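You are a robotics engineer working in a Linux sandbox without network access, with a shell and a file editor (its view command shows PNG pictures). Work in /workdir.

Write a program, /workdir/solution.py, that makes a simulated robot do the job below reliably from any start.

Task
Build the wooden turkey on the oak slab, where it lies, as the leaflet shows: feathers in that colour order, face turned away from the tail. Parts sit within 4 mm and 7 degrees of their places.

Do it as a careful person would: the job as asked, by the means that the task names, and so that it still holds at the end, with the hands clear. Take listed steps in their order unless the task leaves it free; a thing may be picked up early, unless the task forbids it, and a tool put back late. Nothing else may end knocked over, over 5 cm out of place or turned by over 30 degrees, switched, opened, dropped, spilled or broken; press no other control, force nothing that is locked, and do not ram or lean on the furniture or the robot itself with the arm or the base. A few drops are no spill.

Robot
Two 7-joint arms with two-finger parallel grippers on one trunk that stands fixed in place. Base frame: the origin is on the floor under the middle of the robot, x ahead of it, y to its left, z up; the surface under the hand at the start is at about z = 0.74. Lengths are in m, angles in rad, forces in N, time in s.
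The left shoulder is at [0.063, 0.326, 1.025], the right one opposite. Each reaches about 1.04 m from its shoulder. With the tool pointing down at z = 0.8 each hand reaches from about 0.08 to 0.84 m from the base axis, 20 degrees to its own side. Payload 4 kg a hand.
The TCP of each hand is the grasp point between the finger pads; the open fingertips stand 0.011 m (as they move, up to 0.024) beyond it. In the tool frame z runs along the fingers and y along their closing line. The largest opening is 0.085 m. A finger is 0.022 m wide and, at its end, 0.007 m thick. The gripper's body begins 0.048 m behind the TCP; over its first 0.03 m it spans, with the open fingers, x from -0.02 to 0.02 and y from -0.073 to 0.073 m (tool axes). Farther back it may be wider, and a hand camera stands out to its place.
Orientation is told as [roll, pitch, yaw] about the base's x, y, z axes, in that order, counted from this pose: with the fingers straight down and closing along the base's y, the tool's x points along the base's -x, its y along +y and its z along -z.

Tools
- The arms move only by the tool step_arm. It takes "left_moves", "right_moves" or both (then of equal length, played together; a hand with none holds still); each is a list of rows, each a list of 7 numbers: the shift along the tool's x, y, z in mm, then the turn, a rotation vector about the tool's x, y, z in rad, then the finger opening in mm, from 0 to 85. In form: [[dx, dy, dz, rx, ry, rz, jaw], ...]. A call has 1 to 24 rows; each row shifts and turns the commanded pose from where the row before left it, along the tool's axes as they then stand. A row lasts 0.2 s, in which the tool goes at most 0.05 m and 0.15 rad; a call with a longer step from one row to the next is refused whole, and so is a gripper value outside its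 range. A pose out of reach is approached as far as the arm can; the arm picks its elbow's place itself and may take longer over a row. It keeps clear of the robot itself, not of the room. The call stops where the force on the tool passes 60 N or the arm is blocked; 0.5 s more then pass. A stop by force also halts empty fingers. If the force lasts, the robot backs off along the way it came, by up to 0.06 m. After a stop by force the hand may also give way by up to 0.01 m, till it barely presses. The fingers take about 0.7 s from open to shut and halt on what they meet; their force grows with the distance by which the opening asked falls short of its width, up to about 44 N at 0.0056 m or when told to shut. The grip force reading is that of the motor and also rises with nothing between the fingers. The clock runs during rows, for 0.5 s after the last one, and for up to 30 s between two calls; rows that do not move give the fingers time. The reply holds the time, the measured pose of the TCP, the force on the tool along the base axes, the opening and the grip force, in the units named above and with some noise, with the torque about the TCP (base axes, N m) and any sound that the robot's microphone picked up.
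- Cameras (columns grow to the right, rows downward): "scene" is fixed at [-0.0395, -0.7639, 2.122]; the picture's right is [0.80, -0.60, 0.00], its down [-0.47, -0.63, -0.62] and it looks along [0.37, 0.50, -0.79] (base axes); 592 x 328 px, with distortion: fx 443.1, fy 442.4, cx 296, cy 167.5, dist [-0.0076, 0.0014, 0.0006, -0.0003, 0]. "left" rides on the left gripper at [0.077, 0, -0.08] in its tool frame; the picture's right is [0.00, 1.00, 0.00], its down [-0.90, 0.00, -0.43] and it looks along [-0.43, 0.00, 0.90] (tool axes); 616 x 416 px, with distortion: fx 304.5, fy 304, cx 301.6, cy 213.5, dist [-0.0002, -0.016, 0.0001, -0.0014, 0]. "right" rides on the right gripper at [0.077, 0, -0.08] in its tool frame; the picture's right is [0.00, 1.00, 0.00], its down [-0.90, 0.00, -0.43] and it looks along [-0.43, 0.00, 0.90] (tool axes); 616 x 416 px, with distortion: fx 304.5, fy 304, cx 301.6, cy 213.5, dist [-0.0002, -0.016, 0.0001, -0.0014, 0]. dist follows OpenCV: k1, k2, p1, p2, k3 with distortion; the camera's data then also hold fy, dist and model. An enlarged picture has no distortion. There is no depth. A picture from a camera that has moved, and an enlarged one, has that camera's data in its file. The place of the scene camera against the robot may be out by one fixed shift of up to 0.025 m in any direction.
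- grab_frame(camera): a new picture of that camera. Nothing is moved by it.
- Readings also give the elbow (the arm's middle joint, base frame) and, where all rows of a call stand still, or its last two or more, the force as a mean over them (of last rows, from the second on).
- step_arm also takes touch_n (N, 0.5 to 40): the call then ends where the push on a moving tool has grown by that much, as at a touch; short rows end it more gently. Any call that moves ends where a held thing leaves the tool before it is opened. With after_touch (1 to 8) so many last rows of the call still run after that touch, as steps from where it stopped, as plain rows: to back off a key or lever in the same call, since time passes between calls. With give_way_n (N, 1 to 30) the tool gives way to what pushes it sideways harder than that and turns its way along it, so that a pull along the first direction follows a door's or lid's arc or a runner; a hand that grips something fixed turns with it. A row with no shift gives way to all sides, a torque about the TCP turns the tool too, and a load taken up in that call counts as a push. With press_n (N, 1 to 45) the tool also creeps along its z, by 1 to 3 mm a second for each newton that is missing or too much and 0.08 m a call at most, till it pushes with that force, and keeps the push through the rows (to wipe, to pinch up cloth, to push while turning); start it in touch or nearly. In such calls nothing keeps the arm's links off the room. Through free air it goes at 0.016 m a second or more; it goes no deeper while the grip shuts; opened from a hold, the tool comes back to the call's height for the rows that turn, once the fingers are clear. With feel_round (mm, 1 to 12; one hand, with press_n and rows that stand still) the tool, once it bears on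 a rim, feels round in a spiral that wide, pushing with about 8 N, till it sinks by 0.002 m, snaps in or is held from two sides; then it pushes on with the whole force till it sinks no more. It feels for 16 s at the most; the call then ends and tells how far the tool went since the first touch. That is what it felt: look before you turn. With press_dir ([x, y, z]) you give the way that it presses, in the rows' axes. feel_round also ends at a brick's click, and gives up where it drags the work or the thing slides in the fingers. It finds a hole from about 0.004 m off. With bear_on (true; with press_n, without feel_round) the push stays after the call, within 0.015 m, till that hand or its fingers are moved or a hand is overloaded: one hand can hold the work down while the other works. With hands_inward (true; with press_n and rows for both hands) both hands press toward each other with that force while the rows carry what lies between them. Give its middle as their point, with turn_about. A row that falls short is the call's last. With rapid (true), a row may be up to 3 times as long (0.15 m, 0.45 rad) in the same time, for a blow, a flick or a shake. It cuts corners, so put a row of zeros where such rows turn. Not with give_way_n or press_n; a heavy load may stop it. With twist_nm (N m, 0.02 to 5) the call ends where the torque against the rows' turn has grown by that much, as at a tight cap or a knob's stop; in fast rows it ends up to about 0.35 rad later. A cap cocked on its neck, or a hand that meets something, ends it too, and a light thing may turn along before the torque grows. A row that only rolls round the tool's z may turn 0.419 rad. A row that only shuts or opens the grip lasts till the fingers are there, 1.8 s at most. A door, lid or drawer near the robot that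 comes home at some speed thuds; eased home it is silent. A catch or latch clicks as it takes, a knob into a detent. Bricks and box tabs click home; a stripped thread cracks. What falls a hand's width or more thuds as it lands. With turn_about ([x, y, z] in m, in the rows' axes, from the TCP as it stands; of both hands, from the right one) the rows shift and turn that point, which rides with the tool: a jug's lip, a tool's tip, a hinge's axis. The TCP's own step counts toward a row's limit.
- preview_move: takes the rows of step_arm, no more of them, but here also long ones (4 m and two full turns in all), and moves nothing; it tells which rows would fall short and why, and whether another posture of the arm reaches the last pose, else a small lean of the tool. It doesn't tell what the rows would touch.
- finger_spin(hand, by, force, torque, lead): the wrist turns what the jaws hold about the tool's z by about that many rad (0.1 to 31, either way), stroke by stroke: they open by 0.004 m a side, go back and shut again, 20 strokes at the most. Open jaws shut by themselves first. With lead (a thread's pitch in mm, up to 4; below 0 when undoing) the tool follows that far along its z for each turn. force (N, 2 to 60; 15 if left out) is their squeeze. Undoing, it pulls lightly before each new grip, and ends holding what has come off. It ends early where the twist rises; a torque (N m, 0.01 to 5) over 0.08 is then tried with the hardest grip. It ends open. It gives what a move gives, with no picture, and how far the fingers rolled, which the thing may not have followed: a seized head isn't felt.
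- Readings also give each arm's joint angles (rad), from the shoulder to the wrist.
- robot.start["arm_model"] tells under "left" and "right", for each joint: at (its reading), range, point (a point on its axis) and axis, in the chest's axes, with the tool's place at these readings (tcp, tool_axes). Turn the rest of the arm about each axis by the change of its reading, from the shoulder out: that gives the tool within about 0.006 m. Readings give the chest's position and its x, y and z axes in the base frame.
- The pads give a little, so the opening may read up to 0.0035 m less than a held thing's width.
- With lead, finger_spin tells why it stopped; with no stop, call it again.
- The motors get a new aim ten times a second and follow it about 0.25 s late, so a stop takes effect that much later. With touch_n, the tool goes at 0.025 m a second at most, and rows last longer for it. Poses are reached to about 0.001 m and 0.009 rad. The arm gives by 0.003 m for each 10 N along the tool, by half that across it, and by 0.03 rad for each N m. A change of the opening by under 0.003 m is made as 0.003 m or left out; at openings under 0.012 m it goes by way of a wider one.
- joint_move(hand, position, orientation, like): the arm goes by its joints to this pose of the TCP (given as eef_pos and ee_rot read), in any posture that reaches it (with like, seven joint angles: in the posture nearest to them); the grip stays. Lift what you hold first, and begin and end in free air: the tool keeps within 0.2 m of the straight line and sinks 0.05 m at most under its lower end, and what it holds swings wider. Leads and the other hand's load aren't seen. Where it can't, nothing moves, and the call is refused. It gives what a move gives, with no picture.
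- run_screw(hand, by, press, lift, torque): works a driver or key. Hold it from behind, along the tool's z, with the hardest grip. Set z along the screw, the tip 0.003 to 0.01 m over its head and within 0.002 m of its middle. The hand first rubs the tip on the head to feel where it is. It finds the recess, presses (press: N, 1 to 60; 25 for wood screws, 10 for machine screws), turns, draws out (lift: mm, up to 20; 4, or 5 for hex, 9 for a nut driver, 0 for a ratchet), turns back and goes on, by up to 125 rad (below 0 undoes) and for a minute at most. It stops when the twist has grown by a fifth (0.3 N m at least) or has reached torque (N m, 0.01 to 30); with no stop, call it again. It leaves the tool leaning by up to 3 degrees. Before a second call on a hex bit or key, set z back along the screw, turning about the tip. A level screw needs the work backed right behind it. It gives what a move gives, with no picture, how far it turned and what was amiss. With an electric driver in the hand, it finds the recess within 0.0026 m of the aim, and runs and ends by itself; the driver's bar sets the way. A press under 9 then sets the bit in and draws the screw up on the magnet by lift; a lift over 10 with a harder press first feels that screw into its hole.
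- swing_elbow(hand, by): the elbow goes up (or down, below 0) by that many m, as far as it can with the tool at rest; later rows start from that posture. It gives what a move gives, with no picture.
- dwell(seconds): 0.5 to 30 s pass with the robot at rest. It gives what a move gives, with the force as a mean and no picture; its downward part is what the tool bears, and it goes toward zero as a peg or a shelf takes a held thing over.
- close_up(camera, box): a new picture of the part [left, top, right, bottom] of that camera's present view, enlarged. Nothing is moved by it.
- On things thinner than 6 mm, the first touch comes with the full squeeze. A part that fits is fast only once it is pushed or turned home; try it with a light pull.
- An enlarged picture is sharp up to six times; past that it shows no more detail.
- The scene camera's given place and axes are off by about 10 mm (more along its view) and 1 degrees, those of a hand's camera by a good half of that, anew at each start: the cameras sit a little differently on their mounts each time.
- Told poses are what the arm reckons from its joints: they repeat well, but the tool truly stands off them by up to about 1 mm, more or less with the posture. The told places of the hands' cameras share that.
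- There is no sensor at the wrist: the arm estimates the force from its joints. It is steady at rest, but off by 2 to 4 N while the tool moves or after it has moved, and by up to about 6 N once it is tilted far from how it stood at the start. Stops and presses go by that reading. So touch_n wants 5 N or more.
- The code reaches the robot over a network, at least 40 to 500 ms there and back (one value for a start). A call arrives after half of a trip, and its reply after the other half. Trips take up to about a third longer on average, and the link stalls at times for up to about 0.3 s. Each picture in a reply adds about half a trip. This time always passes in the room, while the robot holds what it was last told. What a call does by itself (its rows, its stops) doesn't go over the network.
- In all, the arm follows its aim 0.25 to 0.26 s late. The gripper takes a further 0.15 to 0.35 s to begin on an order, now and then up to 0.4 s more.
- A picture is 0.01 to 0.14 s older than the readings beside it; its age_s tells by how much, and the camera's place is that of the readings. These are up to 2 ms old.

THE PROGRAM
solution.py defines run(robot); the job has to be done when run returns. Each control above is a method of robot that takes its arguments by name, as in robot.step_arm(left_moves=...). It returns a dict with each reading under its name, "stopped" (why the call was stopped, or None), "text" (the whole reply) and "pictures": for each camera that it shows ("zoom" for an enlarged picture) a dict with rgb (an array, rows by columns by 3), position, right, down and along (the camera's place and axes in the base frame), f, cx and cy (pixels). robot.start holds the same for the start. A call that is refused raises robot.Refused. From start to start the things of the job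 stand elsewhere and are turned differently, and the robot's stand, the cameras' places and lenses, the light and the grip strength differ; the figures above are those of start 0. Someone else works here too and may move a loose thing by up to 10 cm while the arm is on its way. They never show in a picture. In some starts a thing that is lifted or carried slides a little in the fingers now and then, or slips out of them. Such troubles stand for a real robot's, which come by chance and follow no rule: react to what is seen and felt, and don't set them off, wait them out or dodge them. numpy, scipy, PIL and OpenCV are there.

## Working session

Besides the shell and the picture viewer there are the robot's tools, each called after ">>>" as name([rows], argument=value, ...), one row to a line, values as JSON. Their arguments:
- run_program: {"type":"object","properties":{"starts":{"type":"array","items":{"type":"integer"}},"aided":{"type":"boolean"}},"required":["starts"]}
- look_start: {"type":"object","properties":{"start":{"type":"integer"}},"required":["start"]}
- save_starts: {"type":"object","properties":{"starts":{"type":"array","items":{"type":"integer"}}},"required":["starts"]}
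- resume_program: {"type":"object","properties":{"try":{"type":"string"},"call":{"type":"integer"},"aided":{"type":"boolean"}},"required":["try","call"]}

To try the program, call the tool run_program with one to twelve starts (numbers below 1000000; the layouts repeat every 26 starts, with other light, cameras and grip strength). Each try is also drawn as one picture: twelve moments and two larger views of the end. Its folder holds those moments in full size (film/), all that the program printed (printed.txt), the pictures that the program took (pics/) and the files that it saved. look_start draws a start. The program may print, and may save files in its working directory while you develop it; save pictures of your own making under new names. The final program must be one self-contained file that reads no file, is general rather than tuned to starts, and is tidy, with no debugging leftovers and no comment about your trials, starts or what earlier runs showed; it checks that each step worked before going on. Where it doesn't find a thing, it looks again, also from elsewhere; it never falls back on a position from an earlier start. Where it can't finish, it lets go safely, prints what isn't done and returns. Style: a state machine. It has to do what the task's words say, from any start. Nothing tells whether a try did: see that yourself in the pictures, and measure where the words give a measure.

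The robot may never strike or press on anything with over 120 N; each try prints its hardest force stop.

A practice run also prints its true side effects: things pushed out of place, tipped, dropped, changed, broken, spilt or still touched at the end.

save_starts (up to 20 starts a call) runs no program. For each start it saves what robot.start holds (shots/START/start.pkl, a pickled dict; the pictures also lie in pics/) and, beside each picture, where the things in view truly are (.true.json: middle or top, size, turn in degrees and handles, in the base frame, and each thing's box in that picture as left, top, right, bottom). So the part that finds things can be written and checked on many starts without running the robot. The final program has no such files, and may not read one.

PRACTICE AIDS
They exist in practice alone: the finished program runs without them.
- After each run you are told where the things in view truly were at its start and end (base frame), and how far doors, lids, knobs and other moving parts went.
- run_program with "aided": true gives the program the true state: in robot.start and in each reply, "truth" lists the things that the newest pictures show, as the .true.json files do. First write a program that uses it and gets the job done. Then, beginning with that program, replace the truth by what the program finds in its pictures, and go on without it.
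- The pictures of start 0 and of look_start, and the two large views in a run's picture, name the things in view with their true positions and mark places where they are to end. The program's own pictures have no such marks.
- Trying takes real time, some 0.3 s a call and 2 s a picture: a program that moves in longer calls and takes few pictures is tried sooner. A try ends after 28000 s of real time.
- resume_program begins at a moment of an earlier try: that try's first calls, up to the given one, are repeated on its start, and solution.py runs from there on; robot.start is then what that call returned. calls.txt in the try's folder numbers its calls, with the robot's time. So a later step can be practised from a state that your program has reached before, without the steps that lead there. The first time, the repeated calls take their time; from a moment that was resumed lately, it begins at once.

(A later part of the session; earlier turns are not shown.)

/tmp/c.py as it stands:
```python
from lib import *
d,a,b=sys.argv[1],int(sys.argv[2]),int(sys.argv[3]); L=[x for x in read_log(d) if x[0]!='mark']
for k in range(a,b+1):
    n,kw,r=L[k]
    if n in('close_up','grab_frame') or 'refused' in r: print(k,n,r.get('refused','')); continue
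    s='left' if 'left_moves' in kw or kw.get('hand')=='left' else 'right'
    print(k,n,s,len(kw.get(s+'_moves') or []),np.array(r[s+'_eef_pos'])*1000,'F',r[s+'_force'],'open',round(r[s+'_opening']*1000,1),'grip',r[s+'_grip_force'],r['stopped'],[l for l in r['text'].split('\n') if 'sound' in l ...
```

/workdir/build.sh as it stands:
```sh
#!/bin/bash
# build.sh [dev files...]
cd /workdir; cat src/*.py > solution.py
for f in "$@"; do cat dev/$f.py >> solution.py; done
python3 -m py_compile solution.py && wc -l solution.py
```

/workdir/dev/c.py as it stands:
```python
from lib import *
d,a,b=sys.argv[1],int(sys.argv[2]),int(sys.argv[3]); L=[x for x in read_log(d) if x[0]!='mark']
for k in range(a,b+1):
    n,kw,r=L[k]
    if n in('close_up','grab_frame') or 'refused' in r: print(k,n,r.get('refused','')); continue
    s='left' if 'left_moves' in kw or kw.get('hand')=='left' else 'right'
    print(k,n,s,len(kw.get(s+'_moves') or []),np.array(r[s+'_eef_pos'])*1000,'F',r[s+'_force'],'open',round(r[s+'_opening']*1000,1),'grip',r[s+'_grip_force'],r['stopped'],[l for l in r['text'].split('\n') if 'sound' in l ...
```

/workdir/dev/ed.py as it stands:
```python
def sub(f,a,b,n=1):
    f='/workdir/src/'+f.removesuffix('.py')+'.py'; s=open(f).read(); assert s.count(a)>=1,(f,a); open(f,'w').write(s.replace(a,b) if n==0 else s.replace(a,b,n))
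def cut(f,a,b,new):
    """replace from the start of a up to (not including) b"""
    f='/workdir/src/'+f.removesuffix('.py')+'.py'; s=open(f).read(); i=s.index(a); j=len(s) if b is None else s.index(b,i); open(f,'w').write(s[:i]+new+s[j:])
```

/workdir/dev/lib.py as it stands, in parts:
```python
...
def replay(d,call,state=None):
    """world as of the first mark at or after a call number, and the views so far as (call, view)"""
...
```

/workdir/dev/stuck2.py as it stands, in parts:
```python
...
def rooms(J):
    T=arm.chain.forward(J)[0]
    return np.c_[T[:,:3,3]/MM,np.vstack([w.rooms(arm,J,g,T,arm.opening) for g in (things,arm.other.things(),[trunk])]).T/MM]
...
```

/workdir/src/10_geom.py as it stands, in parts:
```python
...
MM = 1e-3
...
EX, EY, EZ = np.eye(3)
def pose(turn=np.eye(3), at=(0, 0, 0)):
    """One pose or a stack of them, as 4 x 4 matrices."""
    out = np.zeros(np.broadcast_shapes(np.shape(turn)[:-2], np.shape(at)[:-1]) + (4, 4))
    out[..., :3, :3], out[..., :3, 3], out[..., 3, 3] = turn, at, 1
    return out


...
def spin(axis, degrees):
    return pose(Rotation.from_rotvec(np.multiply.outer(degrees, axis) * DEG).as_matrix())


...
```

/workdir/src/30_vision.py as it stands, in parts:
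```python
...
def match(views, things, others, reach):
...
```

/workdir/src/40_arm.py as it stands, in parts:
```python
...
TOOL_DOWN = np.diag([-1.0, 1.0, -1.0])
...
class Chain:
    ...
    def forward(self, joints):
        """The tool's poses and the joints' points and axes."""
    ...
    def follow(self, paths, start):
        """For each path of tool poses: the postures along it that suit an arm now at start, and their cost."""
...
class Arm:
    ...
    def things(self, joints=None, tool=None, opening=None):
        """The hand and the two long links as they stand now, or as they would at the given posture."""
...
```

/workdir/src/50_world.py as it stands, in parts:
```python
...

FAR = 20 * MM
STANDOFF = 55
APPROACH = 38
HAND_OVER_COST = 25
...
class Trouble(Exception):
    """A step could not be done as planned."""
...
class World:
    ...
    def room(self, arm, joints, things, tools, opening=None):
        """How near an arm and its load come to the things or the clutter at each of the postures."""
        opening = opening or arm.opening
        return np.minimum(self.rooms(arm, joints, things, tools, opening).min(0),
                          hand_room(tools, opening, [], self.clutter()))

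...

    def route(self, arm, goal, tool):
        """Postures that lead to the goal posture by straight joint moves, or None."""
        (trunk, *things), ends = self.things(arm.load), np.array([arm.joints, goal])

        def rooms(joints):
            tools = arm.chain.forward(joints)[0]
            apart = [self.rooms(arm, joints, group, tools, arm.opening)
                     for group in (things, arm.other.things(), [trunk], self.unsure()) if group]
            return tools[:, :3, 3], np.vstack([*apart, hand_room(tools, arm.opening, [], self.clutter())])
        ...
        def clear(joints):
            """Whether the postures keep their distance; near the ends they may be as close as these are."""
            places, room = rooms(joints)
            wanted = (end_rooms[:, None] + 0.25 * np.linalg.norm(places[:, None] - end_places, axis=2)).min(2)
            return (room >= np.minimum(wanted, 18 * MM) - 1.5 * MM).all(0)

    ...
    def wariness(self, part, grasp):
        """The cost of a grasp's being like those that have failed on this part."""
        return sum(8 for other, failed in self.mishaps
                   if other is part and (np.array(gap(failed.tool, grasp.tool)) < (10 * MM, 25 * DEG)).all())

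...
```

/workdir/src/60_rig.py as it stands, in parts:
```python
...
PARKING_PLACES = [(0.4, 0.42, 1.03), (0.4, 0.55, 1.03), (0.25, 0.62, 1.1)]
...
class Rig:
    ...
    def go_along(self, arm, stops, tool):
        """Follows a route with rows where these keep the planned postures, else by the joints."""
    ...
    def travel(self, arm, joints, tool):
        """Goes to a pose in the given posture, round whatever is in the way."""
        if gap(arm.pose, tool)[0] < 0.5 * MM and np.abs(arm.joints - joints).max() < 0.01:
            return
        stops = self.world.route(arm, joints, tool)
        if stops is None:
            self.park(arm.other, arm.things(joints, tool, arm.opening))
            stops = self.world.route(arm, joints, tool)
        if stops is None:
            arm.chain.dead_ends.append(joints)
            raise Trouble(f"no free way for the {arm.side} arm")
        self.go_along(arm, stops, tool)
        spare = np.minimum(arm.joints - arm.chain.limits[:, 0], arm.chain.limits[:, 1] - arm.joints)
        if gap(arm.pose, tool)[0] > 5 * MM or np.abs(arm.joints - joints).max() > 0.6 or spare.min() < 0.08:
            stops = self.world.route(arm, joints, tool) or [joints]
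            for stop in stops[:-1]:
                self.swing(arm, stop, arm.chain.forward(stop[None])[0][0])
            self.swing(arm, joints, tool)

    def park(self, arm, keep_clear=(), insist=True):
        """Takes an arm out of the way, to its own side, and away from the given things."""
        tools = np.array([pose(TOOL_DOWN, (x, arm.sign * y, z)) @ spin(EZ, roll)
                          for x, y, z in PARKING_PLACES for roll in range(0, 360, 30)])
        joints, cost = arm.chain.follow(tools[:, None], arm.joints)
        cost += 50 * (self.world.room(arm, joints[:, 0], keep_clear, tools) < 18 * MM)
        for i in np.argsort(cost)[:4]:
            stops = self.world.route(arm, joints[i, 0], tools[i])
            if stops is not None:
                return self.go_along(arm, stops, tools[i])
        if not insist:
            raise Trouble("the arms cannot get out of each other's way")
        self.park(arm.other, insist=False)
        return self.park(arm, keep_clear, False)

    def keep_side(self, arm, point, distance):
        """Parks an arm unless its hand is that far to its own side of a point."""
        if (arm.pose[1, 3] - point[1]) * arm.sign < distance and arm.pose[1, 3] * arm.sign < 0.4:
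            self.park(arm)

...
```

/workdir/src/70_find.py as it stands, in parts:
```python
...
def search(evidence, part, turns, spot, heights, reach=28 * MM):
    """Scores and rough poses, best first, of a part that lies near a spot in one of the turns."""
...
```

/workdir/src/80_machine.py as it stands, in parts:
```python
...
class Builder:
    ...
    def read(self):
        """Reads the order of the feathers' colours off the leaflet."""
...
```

```bash
cd /workdir/dev; python3 - <<'E'
from ed import *
sub('60_rig','''        stops = self.world.route(arm, joints, tool)
        if stops is None:
            self.park(arm.other, arm.things(joints, tool, arm.opening))
            stops = self.world.route(arm, joints, tool)
        if stops is None:
            arm.chain''','''        stops = self.world.route(arm, joints, tool)
        for places in PARKING_PLACES, PARKING_PLACES[-1:]:
            if stops is None:
                self.park(arm.other, arm.things(joints, tool, arm.opening), places)
                stops = self.world.route(arm, joints, tool)
        if stops is None:
            arm.chain''')
s=open('/workdir/src/60_rig.py').read()
a=s.index('    def park('); b=s.index('    def keep_side')
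s=s[:a]+'''    def withdraw(self, arm, keep_clear, places, margin=ROUTE_MARGIN):
        """Takes an arm to one of the places on its own side, away from the given things; False if it cannot."""
        tools = np.array([pose(TOOL_DOWN, (x, arm.sign * y, z)) @ spin(EZ, roll)
                          for x, y, z in places for roll in range(0, 360, 30)])
        joints, cost = arm.chain.follow(tools[:, None], arm.joints)
        cost += 50 * (self.world.room(arm, joints[:, 0], keep_clear, tools) < 18 * MM)
        for i in np.argsort(cost)[:min(3, np.isfinite(cost).sum())]:
            stops = self.world.route(arm, joints[i, 0], tools[i], margin)
            if stops is not None:
                self.go_along(arm, stops, tools[i])
                return True
        return False

    def park(self, arm, keep_clear=(), places=PARKING_PLACES):
        """Takes an arm out of the way. If it is hemmed in, the other one gives way first."""
        if not self.withdraw(arm, keep_clear, places):
            self.withdraw(arm.other, (), PARKING_PLACES[-1:])
            if not any(self.withdraw(arm, keep_clear, places, share * ROUTE_MARGIN) for share in (1, 0.4)):
                raise Trouble("the arms cannot get out of each other's way")

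'''+s[b:]
open('/workdir/src/60_rig.py','w').write(s)
sub('50_world',"def route(self, arm, goal, tool):","def route(self, arm, goal, tool, margin=ROUTE_MARGIN):")
sub('50_world',"np.minimum(wanted, 18 * MM) - 1.5 * MM","np.minimum(wanted, margin) - 1.5 * MM")
sub('50_world',"FAR = 20 * MM\n","FAR = 20 * MM\nROUTE_MARGIN = 18 * MM\n")
E
cat sim.py | head -70
```

```text
"""dry run of the machine on the kinematic stand-in with perfect perception"""
import lib,sys
from fake import *
lib.refine=lambda *a,**k:None; lib.support=lambda *a,**k:(0.9,100); lib.fits_colour=lambda *a:True
lib.View=lambda p,told,*a:type('V',(),dict(told=told))
def dry(d,verbose=1,edit=None,only=None):
    s=int(d.split('start')[1]); S=[m for k,m in marks(d) if m['parts'] and all(p[3] for p in m['parts'])][0]; R=Fake(start_of(s%26)); b=Builder(R); w=b.world; restore(w,S)
    for a in w.arms: a.aim=a.pose; a.jaw=85.
    if edit: edit(w)
    take=b.take
    def tk(way,tool): R.arms[way.arm.side].width=way.grasp.width; take(way,tool); log.append(f"{way.arm.side[0].upper()}w{way.grasp.width}z{way.grasp.tool[2,3]/MM:.0f}c{way.grasp.cost:.1f}t{np.degrees(np.arccos(min(1,-tool[2,2]))):.0f}")
    b.take=tk; st=State.CHOOSE; log=[]; t0=time.time(); last=None; tl=0
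    def flush():
        if log and verbose: print(f'  {last.name}:',*log,f'{R.t-tl:.0f}s')
    while st not in(State.DONE,State.INSPECT):
        try:
            if st is State.INSERT: a=b.holder; b.rig.move(a,[b.tool_for(-b.part.kind.travel)]); st=State.RELEASE; log.append(f"-> t{np.degrees(np.arccos(min(1,-a.pose[2,2]))):.0f} watch{unit(b.part.pose[:3,3]-a.other.camera[:3,3]).round(1)}")
            if st is State.PICK and only and not any(k in b.part.name for k in only): b.part.pose=b.part.goal; b.part.seated=True; st=State.CHOOSE
            st=getattr(b,st.name.lower())()
        except Trouble as e:
            log.append(f'TROUBLE {st.name} {e}'); b.part.pose=b.part.goal; b.part.seated=b.part.known=True
            for a in w.arms: a.load=None; R.arms[a.side].width=0
            st=State.CHOOSE
        if b.part is not last: flush(); log=[]; last=b.part; tl=R.t
        if len(log)>8: log.append('LOOP'); flush(); return
    print(d,'sim',round(R.t),'joint moves',R.jm,'cpu',round(time.time()-t0))
if __name__=='__main__':
    for d in sys.argv[1].split(','): dry(d,only=sys.argv[2].split(',') if len(sys.argv)>2 else None)
```

```bash
cd /workdir/dev; cat fake.py | head -60; cat mkrestore.py; grep -h "TROUBLE" ../runs/022_*/trace.txt | cut -c1-110 | sort | uniq -c | sort -rn
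```

```text
"""kinematic stand-in for the robot (no pictures), for checking plans offline"""
from lib import *
class Fake:
    class Refused(Exception): pass
    def __init__(s,start):
        s.start=start; s.arms={h:Arm(start,h) for h in('left','right')}; s.t=0; s.n=0; s.jm=0; s.verbose=False
        for a in s.arms.values(): a.off=inv(a.chain.forward(a.joints[None])[0][0])@a.pose
    def reply(s,text=''):
        r={'stopped':None,'text':text,'time_s':s.t}; s.n+=1
        for h,a in s.arms.items():
            r[h+'_ee_rot']=Rotation.from_matrix(a.pose[:3,:3]@TOOL_DOWN).as_euler('xyz'); r[h+'_eef_pos']=a.pose[:3,3]; r[h+'_joint angles']=a.joints; r[h+'_opening']=a.opening*MM; r[h+'_force']=[0,0,0]
        return r
    def track(s,a,T):
        q=a.joints.copy()
        for k in range(12):
            X,P,A=(x[0] for x in a.chain.forward(q[None])); e=np.r_[T[:3,3]-X[:3,3],0.3*Rotation.from_matrix(T[:3,:3]@X[:3,:3].T).as_rotvec()]
            if np.linalg.norm(e)<2e-5: break
            J=np.vstack([np.cross(A,X[:3,3]-P).T,0.3*A.T]); d=J.T@np.linalg.solve(J@J.T+1e-5*np.eye(6),e); d*=min(1,0.2/np.abs(d).max()); q=np.clip(q+d,*a.chain.limits.T)
        a.joints=q; a.pose=a.chain.forward(q[None])[0][0]; return np.linalg.norm(e)<2e-3
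    def step_arm(s,left_moves=None,right_moves=None,**k):
        ok=True
        for h,rows in(('left',left_moves),('right',right_moves)):
            a=s.arms[h]
            for r in rows or ():
                assert np.linalg.norm(r[:3])<=50 and np.linalg.norm(r[3:6])<=0.15,r
                a.aim=a.aim@exp6(np.r_[np.array(r[:3])*MM,r[3:6]]); ok&=s.track(a,a.aim); a.opening=max(r[6],getattr(a,'width',0)); s.t+=0.2
            if rows and not ok: a.aim=a.pose
        s.t+=0.65; return s.reply('' if ok else 'short by')
    def joint_move(s,hand,position,orientation,like):
        a=s.arms[hand]; s.t+=1.3+np.abs(a.joints-like).max()/0.33; s.jm+=1; a.joints=np.array(like); a.aim=pose(Rotation.from_euler('xyz',orientation).as_matrix()@TOOL_DOWN,position); s.track(a,a.aim); return s.reply()
    def pic(s,h):
        a=s.arms[h]; C=a.pose@a.lens; s.n+=1
        return dict(a.picture,position=C[:3,3],right=C[:3,0],down=C[:3,1],along=C[:3,2])
    def grab_frame(s,camera): return {'pictures':{camera:s.pic(camera)}}
    def close_up(s,camera,box): return {'pictures':{'zoom':s.pic(camera)}}
"""mkrestore.py run call [STATE]: writes dev/restore.py, which puts back the machine's state at the last mark of that call"""
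from lib import *
import base64,zlib,inspect
d,call=sys.argv[1],int(sys.argv[2]); f=open(f'/workdir/runs/{d}/log.pkl','rb'); k=0; last=None
while True:
    try: n,kw,r=pickle.load(f)
    except EOFError: break
    if n=='start':
        st={x:y for x,y in r.items() if x not in('truth','text')}; last=st
        st['pictures']={c:dict(p,rgb=cv2.imdecode(p['rgb'],1).shape) for c,p in r['pictures'].items()}
    elif n=='mark':
        if k==call and (len(sys.argv)<4 or kw[0] in(sys.argv[3],'end') or 'S' not in globals()): S=r
    else:
        k+=1
        if k>call: break
        if 'left_eef_pos' in r: last={x:y for x,y in r.items() if x.startswith(('left_','right_'))}
blob=base64.b64encode(zlib.compress(pickle.dumps((st,last,S)))).decode()
src=open('/workdir/dev/lib.py').read(); src=src[src.index('def restore('):src.index('def replay(')]
open('/workdir/dev/restore.py','w').write(f'''

import base64,zlib
_ST,_LAST,_S=_pk.loads(zlib.decompress(base64.b64decode({blob!r})))
for _p in _ST['pictures'].values(): _p['rgb']=np.zeros(_p['rgb'],np.uint8)
START0=_ST; FIRST={sys.argv[3] if len(sys.argv)>3 else 'CHOOSE'!r}
{src}
def RESTORE(b):
    restore(b.world,_S); b.part=None if _S['part'] is None else b.world.parts[_S['part']]
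    for a in b.world.arms: a.read(_LAST)
''')
      9   TROUBLE CHECK_BOARD the arms cannot get out of each other's way
      4   TROUBLE PICK the tail is not where it was
      4   TROUBLE AIM the tail and its place are not clearly seen
      3   TROUBLE PICK the head slipped out of the right hand
      2   TROUBLE CARRY the right arm refused a move: it found no way there; nothing moved
      1   TROUBLE PICK the right arm stopped: out of reach
      1   TROUBLE PICK the arms cannot get out of each other's way
      1   TROUBLE PICK no free way for the left arm
      1   TROUBLE LOCATE not found: tail
      1   TROUBLE LOCATE not found: pumpkin
      1   TROUBLE HAND_OVER the tail is not clearly seen in the hand
      1   TROUBLE HAND_OVER the body slipped out of the right hand
      1   TROUBLE CARRY the head slipped out of the left hand
      1   TROUBLE CARRY the body slipped out of the right hand
      1   TROUBLE AIM the hat and its place are not clearly seen
```

```bash
cd /workdir; sed -n '/PICK head/,$p' runs/022_start107/trace.txt | head -50 | cut -c1-200; echo ------; grep -n -B12 -A6 "TROUBLE" runs/022_start110/trace.txt | cut -c1-200 | grep -v "hold \[\|joint\[" | head -70
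```

```text
[485|953s] PICK head
   take right w42 c12.4 at[  2.97 -11.01  81.04] z[-0.42  0.45 -0.79] dir [ 0.24  0.62 -0.74] corr [-0.17 -0.52  1.27 -0.02  0.1   0.04] open 54
     opening 39.1 F [ 2.3 -0.6  4.1] err [ 1.    1.1  -3.49 -0.52  0.03 -0.09]
  TROUBLE PICK the head slipped out of the right hand
[495|988s] RECOVER head
[497|992s] CHECK_BOARD head
   park left
[500|1001s] CHOOSE head
[500|1001s] LOCATE head
     identify 0.92
   examine head [ 589.33 -260.59  763.39] True [ 0.82 -0.54  0.2 ]
[505|1012s] CHOOSE head
[505|1012s] PICK head
   take right w42 c12.3 at[  2.96 -11.06  80.94] z[-0.42  0.45 -0.79] dir [ 0.24  0.63 -0.74] corr [ 0.67 -0.19  1.91  0.41  0.14  0.36] open 66
     opening 38.9 F [ 3.1 -0.3  3.7] err [ 1.11  1.43 -3.71 -0.29  0.08 -0.08]
  TROUBLE PICK the head slipped out of the right hand
[513|1041s] RECOVER head
[515|1045s] CHECK_BOARD head
[517|1049s] CHOOSE head
[517|1049s] LOCATE head
     identify 0.92
   examine head [ 594.61 -255.32  758.2 ] True [ 0.82 -0.54  0.2 ]
[522|1059s] CHOOSE head
[522|1059s] PICK head
   park right
   park right
   park right
  TROUBLE PICK no free way for the left arm
[526|1086s] RECOVER head
[526|1086s] CHECK_BOARD head
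[528|1100s] CHOOSE head
[528|1100s] PICK head
   take right w43 c8.4 at[17.09 -6.56 65.56] z[-0.92  0.32 -0.24] dir [ 0.24  0.   -0.97] corr [-0.2  -0.03  1.54  0.1   0.23 -0.01] open 67
     opening 43.2 F [-0.5 -0.7  1.8] err [-0.28  0.62  0.03 -0.08  0.27  0.14]
[536|1128s] DECIDE head
   hold [0.9393656972928709] 0.95 moved(tool axes) [ 0.16  0.51  0.78 -0.52  0.61 -0.07]
[537|1128s] HAND_OVER head
   hold [0.8882641402546733] 0.91 moved(tool axes) [ 0.78 -0.26 -0.35 -1.   -0.51 -0.4 ]
   take left w20 c4.0 at[-16.92   0.    22.  ] z[ 1. -0. -0.] dir [-0.27 -0.83 -0.5 ] corr [ 0.51 -0.42 -0.02  1.11 -0.47  0.23] open 40
     opening 19.6 F [ 0.9  2.5 -0.7] err [-0.08 -0.01 -0.94 -0.16  0.08 -0.05]
[549|1156s] DECIDE head
   hold [0.8866848127411107] 0.91 moved(tool axes) [-0.16 -0.22  0.39 -0.98  0.23 -0.09]
[550|1156s] HAND_OVER head
   hold [0.8768785179692127] 0.9 moved(tool axes) [ 1.01 -2.39 -0.09  0.76 -0.15  0.04]
   take right w41 c1.5 at[ 0.    0.   67.38] z[ 0.  0. -1.] dir [-0.52  0.76 -0.39] corr [-1.03 -2.07 -1.52 -0.01  0.07 -0.56] open 61
     opening 40.4 F [ 4.  -2.  -3.1] err [ 0.32  1.18  0.39 -0.39  0.13  0.03]
[561|1176s] DECIDE head
   hold [0.9190622124750863] 0.93 moved(tool axes) [-0.65 -0.1   0.24 -0.03 -0.09  0.18]
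[562|1176s] CARRY head
   place right dir [ 0.01  0.   -1.  ] watch [-0.03 -0.95 -0.32]
------
221-   take left w26 c4.2 at[15.04  0.   -0.03] z[-0.97  0.    0.26] dir [-0.25 -0.08 -0.97] corr [ 0.23 -1.68  1.45  0.44 -0.01 -0.02] open 50
222-     opening 25.9 F [0.8 0.6 0.8] err [ 0.56 -0.34 -1.29  0.21 -0.18 -0.12]
223-[344|625s] DECIDE body
225-[345|625s] HAND_OVER body
227-   take right w84 c2.7 at[-7.   -9.74 69.86] z[ 0.    0.5  -0.87] dir [-0.5   0.65 -0.57] corr [ 0.08  0.33  1.73 -0.38 -1.23  0.06] open 104
228-     opening 83.5 F [-0.3 -2.9 -1.1] err [-0.62 -0.57 -0.46 -0.08 -0.32 -0.14]
229-[357|654s] DECIDE body
231-[358|654s] CARRY body
232-   park left
233:  TROUBLE CARRY the right arm refused a move: it found no way there; nothing moved
234-[366|672s] RECOVER body
235-[366|672s] DECIDE body
237-[367|672s] CARRY body
238:  TROUBLE CARRY the right arm refused a move: it found no way there; nothing moved
239-[371|677s] RECOVER body
240-[371|677s] DECIDE body
242-[372|677s] CARRY body
243-   place right dir [-0.01  0.54 -0.84] watch [ 0.28 -0.91 -0.32]
244-[379|692s] AIM body
--
251-[389|721s] INSERT body
252-   before push: tip [0.35 0.24 1.2 ]
253-   push 4.5 None tip [ 0.25  0.44 -4.2 ] F [ 0.3 -0.4  0.9]
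254-   push 18.5 None tip [  0.67   0.59 -16.06] F [-0.2  0.6  4.7]
257-[398|742s] RELEASE body
259-[403|749s] CHOOSE body
260-[403|749s] PICK pumpkin
261-   take right w40 c2.3 at[ 9.06  0.   31.69] z[-0.5   0.   -0.87] dir [-0.    0.5  -0.87] corr [ 2.89  0.82 -1.39  1.62  0.01 -2.23] open 64
262:  TROUBLE PICK the right arm stopped: out of reach
263-[409|772s] RECOVER pumpkin
264-[410|775s] CHECK_BOARD pumpkin
265-   park right
266-[416|800s] CHOOSE pumpkin
267-[416|800s] LOCATE pumpkin
268-     identify 0.84
--
335-[527|1063s] INSERT wing
336-   before push: tip [-0.04  0.4   1.55]
337-   push 4.5 None tip [-0.44  0.21 -4.77] F [ 0.61 -0.03 -0.3 ]
338-   push 20.0 None tip [ -0.4   -0.4  -19.82] F [ 0.42 -0.27 -1.3 ]
341-[535|1072s] RELEASE wing
343-[540|1081s] CHOOSE wing
344-[540|1081s] PICK head
345-   take right w21 c12.8 at[24.59 -7.94 19.51] z[-0.91  0.35  0.2 ] dir [-0.04  0.43 -0.9 ] corr [ 1.29 -0.33  1.87  0.38 -0.54 -0.16] open 33
346-     opening 20.3 F [-2.2  0.4  1.3] err [-0.36 -0.34 -0.79  0.06 -0.31  0.07]
347:  TROUBLE PICK the head slipped out of the right hand
348-[548|1104s] RECOVER head
349-[550|1108s] CHECK_BOARD head
350-[552|1113s] CHOOSE head
351-[552|1113s] LOCATE head
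352-     identify 0.93
353-   examine head [ 643.89 -157.26  757.6 ] True [ 0.82 -0.54  0.2 ]
```

```bash
cd /workdir; python3 - <<'E'
import re,glob
rows=[]
for f in sorted(glob.glob('runs/0[12]*/trace.txt')):
    if int(f[5:8])<14: continue
    L=open(f).read().split('\n')
    for i,l in enumerate(L):
        m=re.match(r'\[.*\] PICK (.*)',l)
        if not m: continue
        seg=[]
        for x in L[i+1:]:
            if re.match(r'\[.*\] (CHOOSE|INSERT|RECOVER)',x): break
            seg.append(x)
        t=[re.search(r'take \w+ w(\d+) c([\d.]+)',x) for x in seg]; t=[x for x in t if x]
        if not t: continue
        c=float(t[0][2]); tr=[x for x in seg if 'TROUBLE' in x or 'DROP' in x]
        if c>4.5: rows.append((c,f[5:17],m[1],t[0][1],len(t),tr[:1]))
for r in sorted(rows): print(*r)
E
```

```text
4.6 021_start61/ hat 42 1 []
4.7 014_start26/ body 83 1 ['  TROUBLE PICK the fingers met something on the way to the body']
4.7 014_start26/ body 83 1 ['  TROUBLE PICK the fingers shut to 0.0 mm on the body']
5.0 014_start26/ body 83 4 []
5.0 015_start3/t hat 42 1 []
5.0 021_start55/ yellow feather 10 2 []
5.0 021_start56/ wing 10 2 []
5.2 021_start55/ wing 6 1 []
5.2 021_start63/ wing 6 1 []
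5.3 015_start3/t wing 36 1 []
5.3 015_start7/t wing 36 1 ['  DROP wing aim [569.29  73.63 861.11]']
5.3 021_start53/ wing 36 1 ['  TROUBLE CARRY no free way for the right arm']
5.3 021_start59/ wing 36 1 []
5.3 021_start61/ head 41 1 []
5.3 022_start105 wing 36 5 []
5.3 022_start107 wing 36 1 []
5.3 022_start111 wing 36 1 []
5.3 022_start112 wing 36 1 []
5.6 015_start18/ head 41 1 []
5.9 015_start3/t body 26 2 ['  TROUBLE CARRY the left arm refused a move: it found no way there; nothing moved']
5.9 015_start7/t head 41 1 []
5.9 021_start61/ wing 7 2 []
5.9 021_start64/ pumpkin 39 2 []
6.0 015_start3/t pumpkin 38 1 []
6.0 021_start61/ red feather 36 1 []
6.1 022_start104 body 27 2 []
6.2 017_start50/ body 26 2 ['  TROUBLE CARRY the right arm refused a move: it found no way there; nothing moved']
6.3 015_start14/ head 41 1 ['  TROUBLE CARRY the head slipped out of the right hand']
6.3 015_start7/t wing 6 2 []
6.4 017_start71/ head 41 1 []
6.5 021_start52/ head 17 2 []
6.9 015_start3/t head 44 3 []
6.9 017_start50/ body 26 2 ['  TROUBLE CARRY the body slipped out of the left hand']
7.1 017_start47/ head 44 2 ['  TROUBLE HAND_OVER the fingers shut to 11.9 mm on the head']
7.1 021_start52/ body 27 2 ['  TROUBLE CARRY the left arm refused a move: it found no way there; nothing moved']
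7.2 021_start59/ body 27 2 []
7.4 021_start55/ body 38 1 []
7.5 015_start3/t pumpkin 38 1 ['  TROUBLE PICK the pumpkin slipped out of the right hand']
7.6 015_start7/t body 27 2 ['  TROUBLE CARRY the right arm refused a move: it found no way there; nothing moved']
7.6 022_start111 body 27 2 []
7.7 015_start15/ head 8 1 []
7.7 022_start109 head 19 2 []
7.8 022_start112 head 41 1 []
7.9 015_start15/ head 8 2 ['  DROP head aim [561.32  23.54 921.96]']
7.9 021_start52/ body 38 1 []
7.9 021_start61/ head 16 2 ['  DROP head start [452.32   6.19 976.97]']
7.9 022_start105 body 38 1 []
8.1 014_start43/ head 43 3 []
8.2 015_start10/ head 41 3 []
8.2 017_start74/ head 44 2 ['  TROUBLE CARRY the left arm refused a move: it found no way there; nothing moved']
8.3 014_start27/ head 17 2 []
8.3 014_start28/ tail 20 1 []
8.3 014_start32/ tail 20 1 []
8.3 017_start54/ tail 20 1 []
8.3 017_start58/ tail 20 1 []
8.3 022_start106 tail 20 1 []
8.3 022_start110 tail 20 1 []
8.4 022_start107 head 43 3 []
8.6 017_start51/ head 20 2 []
8.7 015_start18/ tail 61 2 []
8.7 017_start69/ head 20 2 []
9.0 015_start13/ wing 35 2 []
9.0 021_start55/ wing 7 2 []
9.1 022_start112 head 20 2 ['  TROUBLE CARRY the head slipped out of the left hand']
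9.2 017_start46/ head 19 2 []
9.2 017_start49/ head 8 3 []
9.2 022_start114 head 20 2 []
9.3 015_start10/ head 20 2 ['  DROP head start [406.73  14.8  904.79]']
9.5 022_start106 head 8 2 []
9.7 017_start54/ head 8 2 []
9.7 021_start55/ head 8 3 []
9.8 015_start11/ head 44 2 []
9.8 015_start16/ head 20 2 []
10.0 021_start53/ orange feather 36 2 []
10.1 017_start70/ head 24 1 ['  TROUBLE PICK the head slipped out of the right hand']
10.2 015_start18/ head 24 1 ['  TROUBLE PICK the fingers shut to 0.0 mm on the head']
10.3 017_start57/ head 21 2 []
10.4 014_start4/t head 18 3 []
10.4 015_start9/t orange feather 37 2 []
10.6 017_start69/ body 43 1 []
10.6 021_start64/ head 25 2 []
10.7 015_start14/ head 20 2 ['  DROP head aim [560.83 -26.65 921.85]']
10.7 021_start55/ wing 7 1 ['  TROUBLE PICK the fingers shut to 0.0 mm on the wing']
10.9 014_start32/ head 25 2 []
11.1 021_start52/ yellow feather 36 2 []
11.3 021_start52/ head 19 2 ['  DROP head start [399.48  10.97 906.35]']
11.3 021_start53/ body 27 2 ['  TROUBLE CARRY the left arm refused a move: it found no way there; nothing moved']
11.3 021_start64/ head 19 2 ['  DROP head mid [354.24  14.91 890.59]']
11.3 022_start104 head 19 2 []
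11.5 014_start32/ head 21 1 ['  TROUBLE PICK the fingers shut to 0.0 mm on the head']
11.7 015_start13/ wing 33 1 ['  TROUBLE PICK the wing slipped out of the left hand']
11.8 014_start48/ head 22 2 []
11.8 021_start56/ head 18 1 []
11.8 021_start63/ head 21 2 []
11.8 022_start110 head 24 2 []
11.9 015_start9/t orange feather 36 1 ['  TROUBLE PICK the fingers shut to 0.0 mm on the orange feather']
12.0 015_start7/t head 25 2 ['  DROP head aim [561.6  -24.81 922.44]']
12.1 017_start50/ head 21 2 []
12.2 015_start18/ head 23 2 ['  DROP head start [398.37   2.85 905.94]']
12.3 022_start107 head 42 1 ['  TROUBLE PICK the head slipped out of the right hand']
12.4 015_start15/ yellow feather 38 2 []
12.4 022_start107 head 42 1 ['  TROUBLE PICK the head slipped out of the right hand']
12.4 022_start115 head 21 2 []
12.5 021_start55/ head 42 1 ['  TROUBLE PICK the fingers shut to 5.9 mm on the head']
12.7 015_start13/ wing 38 1 ['  TROUBLE PICK the fingers shut to 0.0 mm on the wing']
12.8 022_start110 head 21 1 ['  TROUBLE PICK the head slipped out of the right hand']
13.2 017_start70/ head 23 2 []
13.4 014_start28/ head 23 2 []
13.6 015_start9/t orange feather 38 1 ['  TROUBLE PICK the fingers shut to 0.0 mm on the orange feather']
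13.7 014_start27/ head 42 1 ['  TROUBLE PICK the fingers shut to 22.4 mm on the head']
13.9 021_start59/ head 18 3 []
14.0 017_start58/ head 26 2 []
14.4 015_start9/t orange feather 37 1 ['  TROUBLE PICK the fingers shut to 0.0 mm on the orange feather']
14.6 015_start19/ orange feather 11 3 []
15.1 022_start111 head 25 2 []
15.2 021_start59/ head 25 1 ['  TROUBLE PICK the fingers shut to 6.0 mm on the head']
15.4 015_start9/t orange feather 33 1 ['  TROUBLE PICK the fingers shut to 0.0 mm on the orange feather']
16.7 014_start26/ head 25 1 ['  TROUBLE HAND_OVER the head is not clearly seen in the hand']
17.2 015_start15/ orange feather 12 2 []
17.9 021_start53/ red feather 7 1 []
19.0 015_start15/ orange feather 12 1 ['  TROUBLE PICK the fingers shut to 5.9 mm on the orange feather']
19.2 015_start19/ orange feather 11 1 ['  TROUBLE PICK the fingers shut to 0.0 mm on the orange feather']
20.1 015_start13/ red feather 12 2 []
```

```bash
cd /workdir/dev; python3 - <<'E'
from ed import *
sub('50_world',"return sum(8 for other, failed in self.mishaps","return sum(6 + grasp.cost for other, failed in self.mishaps")
E
../py mkrestore.py 022_start105 580 CHOOSE && cd .. && ./build.sh log restore trace
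```

```text
2451 solution.py
```

>>> resume_program(try="022_start105", call=580)

```text
start 105: the program ran to its end; ended at 1682 s after 145 calls; force stops 0; side effects: none; picture: runs/023_start105/film.png
truly, at the start (base frame, m): tail holder middle [0.75, -0.335, 0.807], turned -90.0 degrees; red feather middle [0.533, 0.215, 0.804], turned -90.0 degrees; orange feather middle [0.653, 0.095, 0.804], turned -90.0 degrees; yellow feather middle [0.533, 0.155, 0.804], turned -90.0 degrees; green feather middle [0.653, 0.215, 0.804], turned -90.0 degrees; yellow feather middle [0.653, 0.275, 0.804], turned -90.0 degrees; orange feather middle [0.533, 0.095, 0.804], turned -90.0 degrees; red feather middle [0.653, 0.155, 0.804], turned -90.0 degrees; turkey body middle [0.649, -0.506, 0.788], turned -7.0 degrees; turkey wing middle [0.645, -0.31, 0.789], turned -90.0 degrees; turkey wing middle [0.645, -0.375, 0.789], turned -90.0 degrees; turkey head middle [0.572, -0.344, 0.759], turned 92.0 degrees; turkey hat middle [0.736, -0.042, 0.762], turned -105.0 degrees; wooden pumpkin middle [0.732, -0.158, 0.768], turned 17.0 degrees; oak slab middle [0.59, -0.075, 0.771], turned -90.0 degrees; turkey board middle [0.635, -0.075, 0.753], turned -90.0 degrees
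truly, at the end (base frame, m): tail holder middle [0.63, -0.075, 0.821], turned -90.0 degrees; red feather middle [0.63, -0.159, 0.866], turned -90.0 degrees; orange feather middle [0.631, -0.012, 0.892], turned -90.0 degrees; yellow feather middle [0.63, -0.11, 0.91], turned -90.0 degrees; green feather middle [0.63, -0.075, 0.916], turned -90.0 degrees; yellow feather middle [0.631, -0.04, 0.91], turned -90.0 degrees; orange feather middle [0.63, -0.138, 0.892], turned -90.0 degrees; red feather middle [0.631, 0.009, 0.866], turned -90.0 degrees; turkey body middle [0.568, -0.075, 0.811], turned 90.0 degrees; turkey wing middle [0.568, -0.016, 0.842], turned -90.0 degrees; turkey wing middle [0.568, -0.134, 0.842], turned -90.0 degrees; turkey head middle [0.562, -0.075, 0.882], turned -90.0 degrees; turkey hat middle [0.569, -0.075, 0.927], turned -155.0 degrees; wooden pumpkin middle [0.562, -0.149, 0.8], turned 17.0 degrees
  refused joint_move it found no way there; nothing moved
  refused joint_move it found no way there; nothing moved
carry: no place from which to watch the hat
carry: no place from which to watch the hat
carry: no free way for the right arm
carry: the hat slipped out of the left hand
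seated 14 sim 1682 calls 145 wall 778 cpu 332
```

```bash
cd /workdir; cut -c1-200 runs/023_start105/trace.txt | grep -v "hold \[" | sed -n '/PICK hat/,$p'; sed -n '/PICK wing/,/PICK head/p' runs/022_start105/trace.txt | grep -v "hold \[\|joint\[\|push" | cut -c1-160 | head -50
```

```text
[60|1336s] PICK hat
   take left w28 c0.2 at[ 3.73  0.   31.93] z[-0.26  0.   -0.97] dir [ 0.18 -0.18 -0.97] corr [-1.63  0.32 -1.93  0.05 -0.32 -0.09] open 52
     opening 26.8 F [0.6 0.4 1.9] err [ 0.17  0.63 -0.81  0.    0.01 -0.01]
[68|1369s] DECIDE hat
[69|1369s] CARRY hat
  TROUBLE CARRY no place from which to watch the hat
[70|1384s] RECOVER hat
[70|1384s] DECIDE hat
[71|1384s] CARRY hat
  TROUBLE CARRY no place from which to watch the hat
[72|1416s] RECOVER hat
[72|1416s] DECIDE hat
[73|1416s] CARRY hat
   park left
   park left
  TROUBLE CARRY no free way for the right arm
[76|1460s] RECOVER hat
[76|1460s] DECIDE hat
[77|1460s] CARRY hat
  TROUBLE CARRY the hat slipped out of the left hand
[78|1476s] RECOVER hat
[80|1480s] CHECK_BOARD hat
   park right
[86|1544s] CHOOSE hat
[86|1544s] LOCATE hat
   park left
     identify 0.48
   examine hat [566.79 -73.37 926.97] False [-0.13  0.08  0.99]
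     identify 0.94
   examine hat [515.11 420.36 767.09] True [-0.01 -0.    1.  ]
[98|1570s] CHOOSE hat
[98|1570s] PICK hat
   park right
   take left w28 c0.0 at[ 0.    0.   32.42] z[ 0.  0. -1.] dir [ 0. -0. -1.] corr [ 0.46  0.08 -0.19 -0.6  -0.27  0.26] open 52
     opening 26.8 F [0.4 0.9 1.4] err [ 0.32 -0.25  0.09  0.06 -0.   -0.18]
[107|1598s] DECIDE hat
[108|1598s] CARRY hat
   place left dir [ 0.05  0.04 -1.  ] watch [-0.55  0.68 -0.48]
[110|1616s] AIM hat
   joint[112] [0.9  0.82] tip [ 0.06  0.78 38.07] rot [ 2.02 -0.9  -0.  ] part [-0.85  0.82  0.04  2.14 -0.59  0.  ] host [-1.66  0.08 -0.66]
   joint[116] [0.91 0.85] tip [ 0.77 -0.15  8.69] rot [0.24 0.11 0.  ] part [0.4  0.13 0.5  0.23 0.06 0.  ] host [0.1  0.   0.19]
   joint[120] [0.92 0.85] tip [0.55 0.02 4.48] rot [-0.16  0.13  0.  ] part [-0.16 -0.13 -0.25  0.05  0.06 -0.  ] host [ 0.05 -0.05  0.25]
[120|1631s] INSERT hat
   before push: tip [-0.5  -0.03  1.54]
   push 4.5 None tip [ 0.65  0.02 -4.72] F [-0.49 -0.8   0.42]
   push 13.5 None tip [  0.08  -0.54 -12.2 ] F [-0.58 -0.59  2.93]
   joint[131] [0.92 0.86] tip [  0.37  -0.18 -12.08] rot [ 0.13 -0.36  0.  ] part [ 0.07  0.04 -0.17 -0.1  -0.08 -0.  ] host [-0.18 -0.12 -0.29]
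[131|1647s] RELEASE hat
   joint[138] [0.92 0.85] tip [  0.32  -0.13 -12.2 ] rot [-0.32  0.04 -0.  ] part [ 0.04  0.96 -0.46 -0.53  2.79 -0.  ] host [-1.56  0.53  0.09]
[138|1659s] CHOOSE hat
[138|1659s] INSPECT None
   park left
   park left
   park right
[433|827s] PICK wing
   take right w6 c2.2 at[ 0.   -5.72 73.36] z[ 0.    0.26 -0.97] dir [-0.    0.26 -0.97] corr [-0.03 -0.1  -0.87  0.13  0.01 -0.34] open 30
     opening 6.0 F [-1.6  0.1 -1.1] err [-0.35 -0.54 -0.23  0.31  0.07 -0.1 ]
[441|842s] DECIDE wing
[442|842s] CARRY wing
   park left
   place right dir [ 0.02  0.99 -0.16] watch [ 0.65 -0.56 -0.51]
[445|858s] AIM wing
[455|864s] INSERT wing
[459|870s] AIM wing
[473|878s] INSERT wing
[479|884s] RELEASE wing
[484|889s] CHOOSE wing
[484|889s] PICK wing
   take right w36 c5.3 at[11.06  0.   66.16] z[-0.5   0.   -0.87] dir [ 0.5   0.   -0.87] corr [ 0.46 -0.08 -0.71  0.   -0.04  0.01] open 60
     opening 36.0 F [ 0.9  0.5 -1. ] err [ 0.39  0.05 -0.62 -0.14 -0.26 -0.15]
[493|912s] DECIDE wing
[494|912s] HAND_OVER wing
   park left
   take left w6 c3.0 at[ -0.  -11.4  12.6] z[0.   0.71 0.71] dir [-0.06 -0.89 -0.45] corr [ 5.67  2.94  1.02  0.   -4.38  0.04] open 26
     opening 6.0 F [-1.4 -1.6  2.6] err [ 0.49  0.   -0.52  0.01  0.02 -0.27]
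[511|949s] DECIDE wing
[512|949s] HAND_OVER wing
   take right w36 c3.3 at[ 5.81  0.   57.07] z[-0.5   0.   -0.87] dir [-0.19  0.46 -0.87] corr [ 1.75 -0.61 -5.57 -2.4   2.17 -0.41] open 56
     opening 36.4 F [ 0.6 -1.8 -2.2] err [ 0.02 -0.32 -0.1  -0.08 -0.14 -0.26]
[523|972s] DECIDE wing
[524|972s] HAND_OVER wing
   take left w6 c3.0 at[ 0.  11.4 12.6] z[ 0.   -0.71  0.71] dir [ 0.08 -0.86 -0.51] corr [ 0.24  0.67 -0.43 -1.69 -1.25  0.3 ] open 26
     opening 6.0 F [-2.1 -0.4  2.9] err [-0.17  0.61 -0.42  0.05 -0.33  0.15]
[535|996s] DECIDE wing
[536|996s] HAND_OVER wing
   take right w36 c3.3 at[-5.81  0.   57.07] z[ 0.5  -0.   -0.87] dir [-0.35  0.64 -0.69] corr [ 0.55 -0.9   0.45 -1.72  2.5   2.54] open 56
     opening 36.4 F [ 0.6  0.7 -1.9] err [-0.57  0.24 -0.53  0.15 -0.23  0.03]
[547|1018s] DECIDE wing
[548|1018s] HAND_OVER wing
[553|1029s] DECIDE wing
[554|1029s] CARRY wing
   park left
   place right dir [ 0.49 -0.77 -0.42] watch [ 0.43  0.35 -0.83]
[559|1056s] AIM wing
[569|1071s] INSERT wing
[575|1077s] RELEASE wing
[580|1089s] CHOOSE wing
[580|1089s] PICK head
```

```bash
cd /workdir/dev; ../py c.py 023_start105 50 86 | cut -c1-150; cat > stuck3.py <<'E'
from lib import *
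d=sys.argv[1]
for c in map(int,sys.argv[2:]):
    w,V,S=replay(d,c)
    for a in w.arms:
        (trunk,*things)=w.things(a.load); J=a.joints[None]; T=a.chain.forward(J)[0]
        print(c,a.side,a.pose[:3,3]/MM,a.pose[:3,2],a.joints,round(a.opening),[ (w.rooms(a,J,g,T,a.opening).ravel()/MM).round(0) for g in (things,a.other.things(),[trunk])])
E
../py stuck3.py 023_start105 70 72 76 86
```

```text
50 step_arm right 3 [555.4 -75.5 915.9] F [1.6, -0.4, -1.2] open 40.8 grip 25.7 None []
51 step_arm right 2 [555.1 -74.4 914.2] F [1.7, -0.2, -0.6] open 40.8 grip 26.0 None []
52 step_arm right 6 [555.3 -74.4 909. ] F [1.0, -2.2, -1.0] open 40.8 grip 25.7 None []
53 step_arm right 8 [555.8 -74.4 894.9] F [-0.6, -0.3, 2.0] open 40.8 grip 25.8 None []
54 close_up 
55 close_up 
56 step_arm right 3 [556.  -74.3 895. ] F [0.7, 0.0, -0.7] open 40.8 grip 26.1 None []
57 step_arm right 1 [556.  -74.3 894.9] F [0.5, -0.2, -1.5] open 54.8 grip 0.1 None []
58 step_arm right 6 [500.7 -74.2 893.7] F [1.6, -1.5, -2.3] open 54.8 grip 0.1 None []
59 close_up 
60 close_up 
61 step_arm left 1 [530.2  79.6 931.5] F [-2.3, -0.5, 2.9] open 52.0 grip 0.1 None []
62 step_arm left 20 [725.  -30.  831.8] F [0.3, 1.3, 1.5] open 52.0 grip 0.0 None []
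63 close_up 
64 step_arm left 2 [726.5 -31.  818.9] F [-0.1, 0.1, 2.7] open 52.0 grip 0.0 None []
65 step_arm left 8 [733.  -37.2 785.4] F [0.7, 0.7, 2.4] open 52.0 grip 0.2 None []
66 step_arm left 3 [734.1 -38.5 780.5] F [-0.7, 0.4, 2.9] open 52.0 grip 0.0 None []
67 step_arm left 1 [733.6 -39.2 781.3] F [0.6, 0.4, 1.9] open 26.8 grip 25.6 None []
68 step_arm left 5 [733.6 -38.9 818.5] F [-0.8, 0.1, 0.6] open 26.8 grip 25.8 None []
69 close_up 
70 step_arm left 15 [562.6 -70.7 996.6] F [-1.1, 0.3, 2.0] open 26.8 grip 26.1 None []
71 close_up 
72 step_arm left 3 [563.5 -72.1 996.6] F [-1.0, 1.0, 0.7] open 26.8 grip 25.9 None []
73 close_up 
74 step_arm left 3 [563.  -70.4 996.3] F [-0.9, -0.2, 0.0] open 26.8 grip 26.0 None []
75 step_arm left 14 [ 400.7  421.2 1030.4] F [1.5, 0.1, -0.1] open 26.8 grip 26.3 None []
76 joint_move left 0 [ 249.7  620.  1100.6] F [1.3, 0.2, -0.3] open 26.8 grip 25.6 None []
77 close_up 
78 step_arm left 23 [ 531.7  343.1 1077.6] F [-0.7, 0.5, 0.2] open 0.0 grip 21.1 stopped in row 11 (left hand): the held thing left the tool; the comm
79 step_arm left 1 [ 531.6  343.2 1077.7] F [-0.3, 1.3, 0.1] open 10.0 grip 0.1 None []
80 step_arm left 6 [ 523.   343.5 1132. ] F [-0.5, -0.1, -1.5] open 10.0 grip 0.0 None []
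81 step_arm left 11 [ 248.8  619.6 1100.4] F [1.7, -0.2, 0.4] open 10.0 grip 0.1 None []
82 joint_move right 0 [ 616.5  -98.1 1038.7] F [1.4, -2.0, -0.3] open 54.8 grip 0.0 None []
83 joint_move right 0 [ 489.1 -428.4  963.6] F [0.3, -0.7, -0.3] open 54.8 grip 0.0 None []
84 joint_move right 0 [ 400.  -419.8 1030.6] F [1.8, 0.7, -1.8] open 54.8 grip 0.0 None []
85 step_arm left 19 [ 525.3  -29.  1127.4] F [-0.3, 0.9, 1.1] open 10.0 grip 0.1 None []
86 grab_frame 
70 left [562.6 -70.7 996.6] [ 0.1  -0.22 -0.97] [ 0.8   0.7   0.4   1.06 -0.43  1.24  0.91] 27 [array([ 20., 133.,  20.]), array([20., 23., 20.]), array([20., 45., 20.])]
70 right [500.8 -74.  894.1] [ 1.   -0.    0.02] [ 1.1   1.18  0.01  2.29 -1.13 -1.73 -0.3 ] 55 [array([20., 82.]), array([20., 67.]), array([20.,  6.])]
72 left [563.5 -72.1 996.6] [ 0.16 -0.22 -0.96] [ 0.86  0.68  0.47  1.13 -0.44  1.16  0.65] 27 [array([ 20., 133.,  20.]), array([20., 25., 20.]), array([20., 33., 20.])]
72 right [500.8 -73.9 894.1] [ 1.   -0.    0.02] [ 1.1   1.18  0.01  2.29 -1.13 -1.73 -0.3 ] 55 [array([20., 82.]), array([20., 65.]), array([20.,  6.])]
76 left [ 249.7  620.  1100.6] [ 0. -0. -1.] [-0.91  0.08  0.1   1.6  -0.01  1.46  1.01] 27 [array([11., 12., 20.]), array([ 20., 133.,  20.]), array([ 20., 133.,  20.])]
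76 right [500.8 -73.9 894.1] [ 1.   -0.    0.02] [ 1.1   1.18  0.01  2.29 -1.13 -1.73 -0.3 ] 55 [array([20., 82.]), array([ 20., 133.]), array([20.,  6.])]
86 left [ 525.3  -29.  1127.4] [ 0.08 -0.29 -0.95] [ 0.28  0.56 -0.57  0.95  0.13  1.44  0.86] 10 [array([ 20., 133.]), array([ 20., 133.]), array([20., 98.])]
86 right [ 399.9 -420.  1030.2] [-0.  0. -1.] [-0.25  0.13  0.02  1.77 -0.01  1.24 -0.25] 55 [array([ 20., 133.]), array([ 20., 133.]), array([ 20., 133.])]
```

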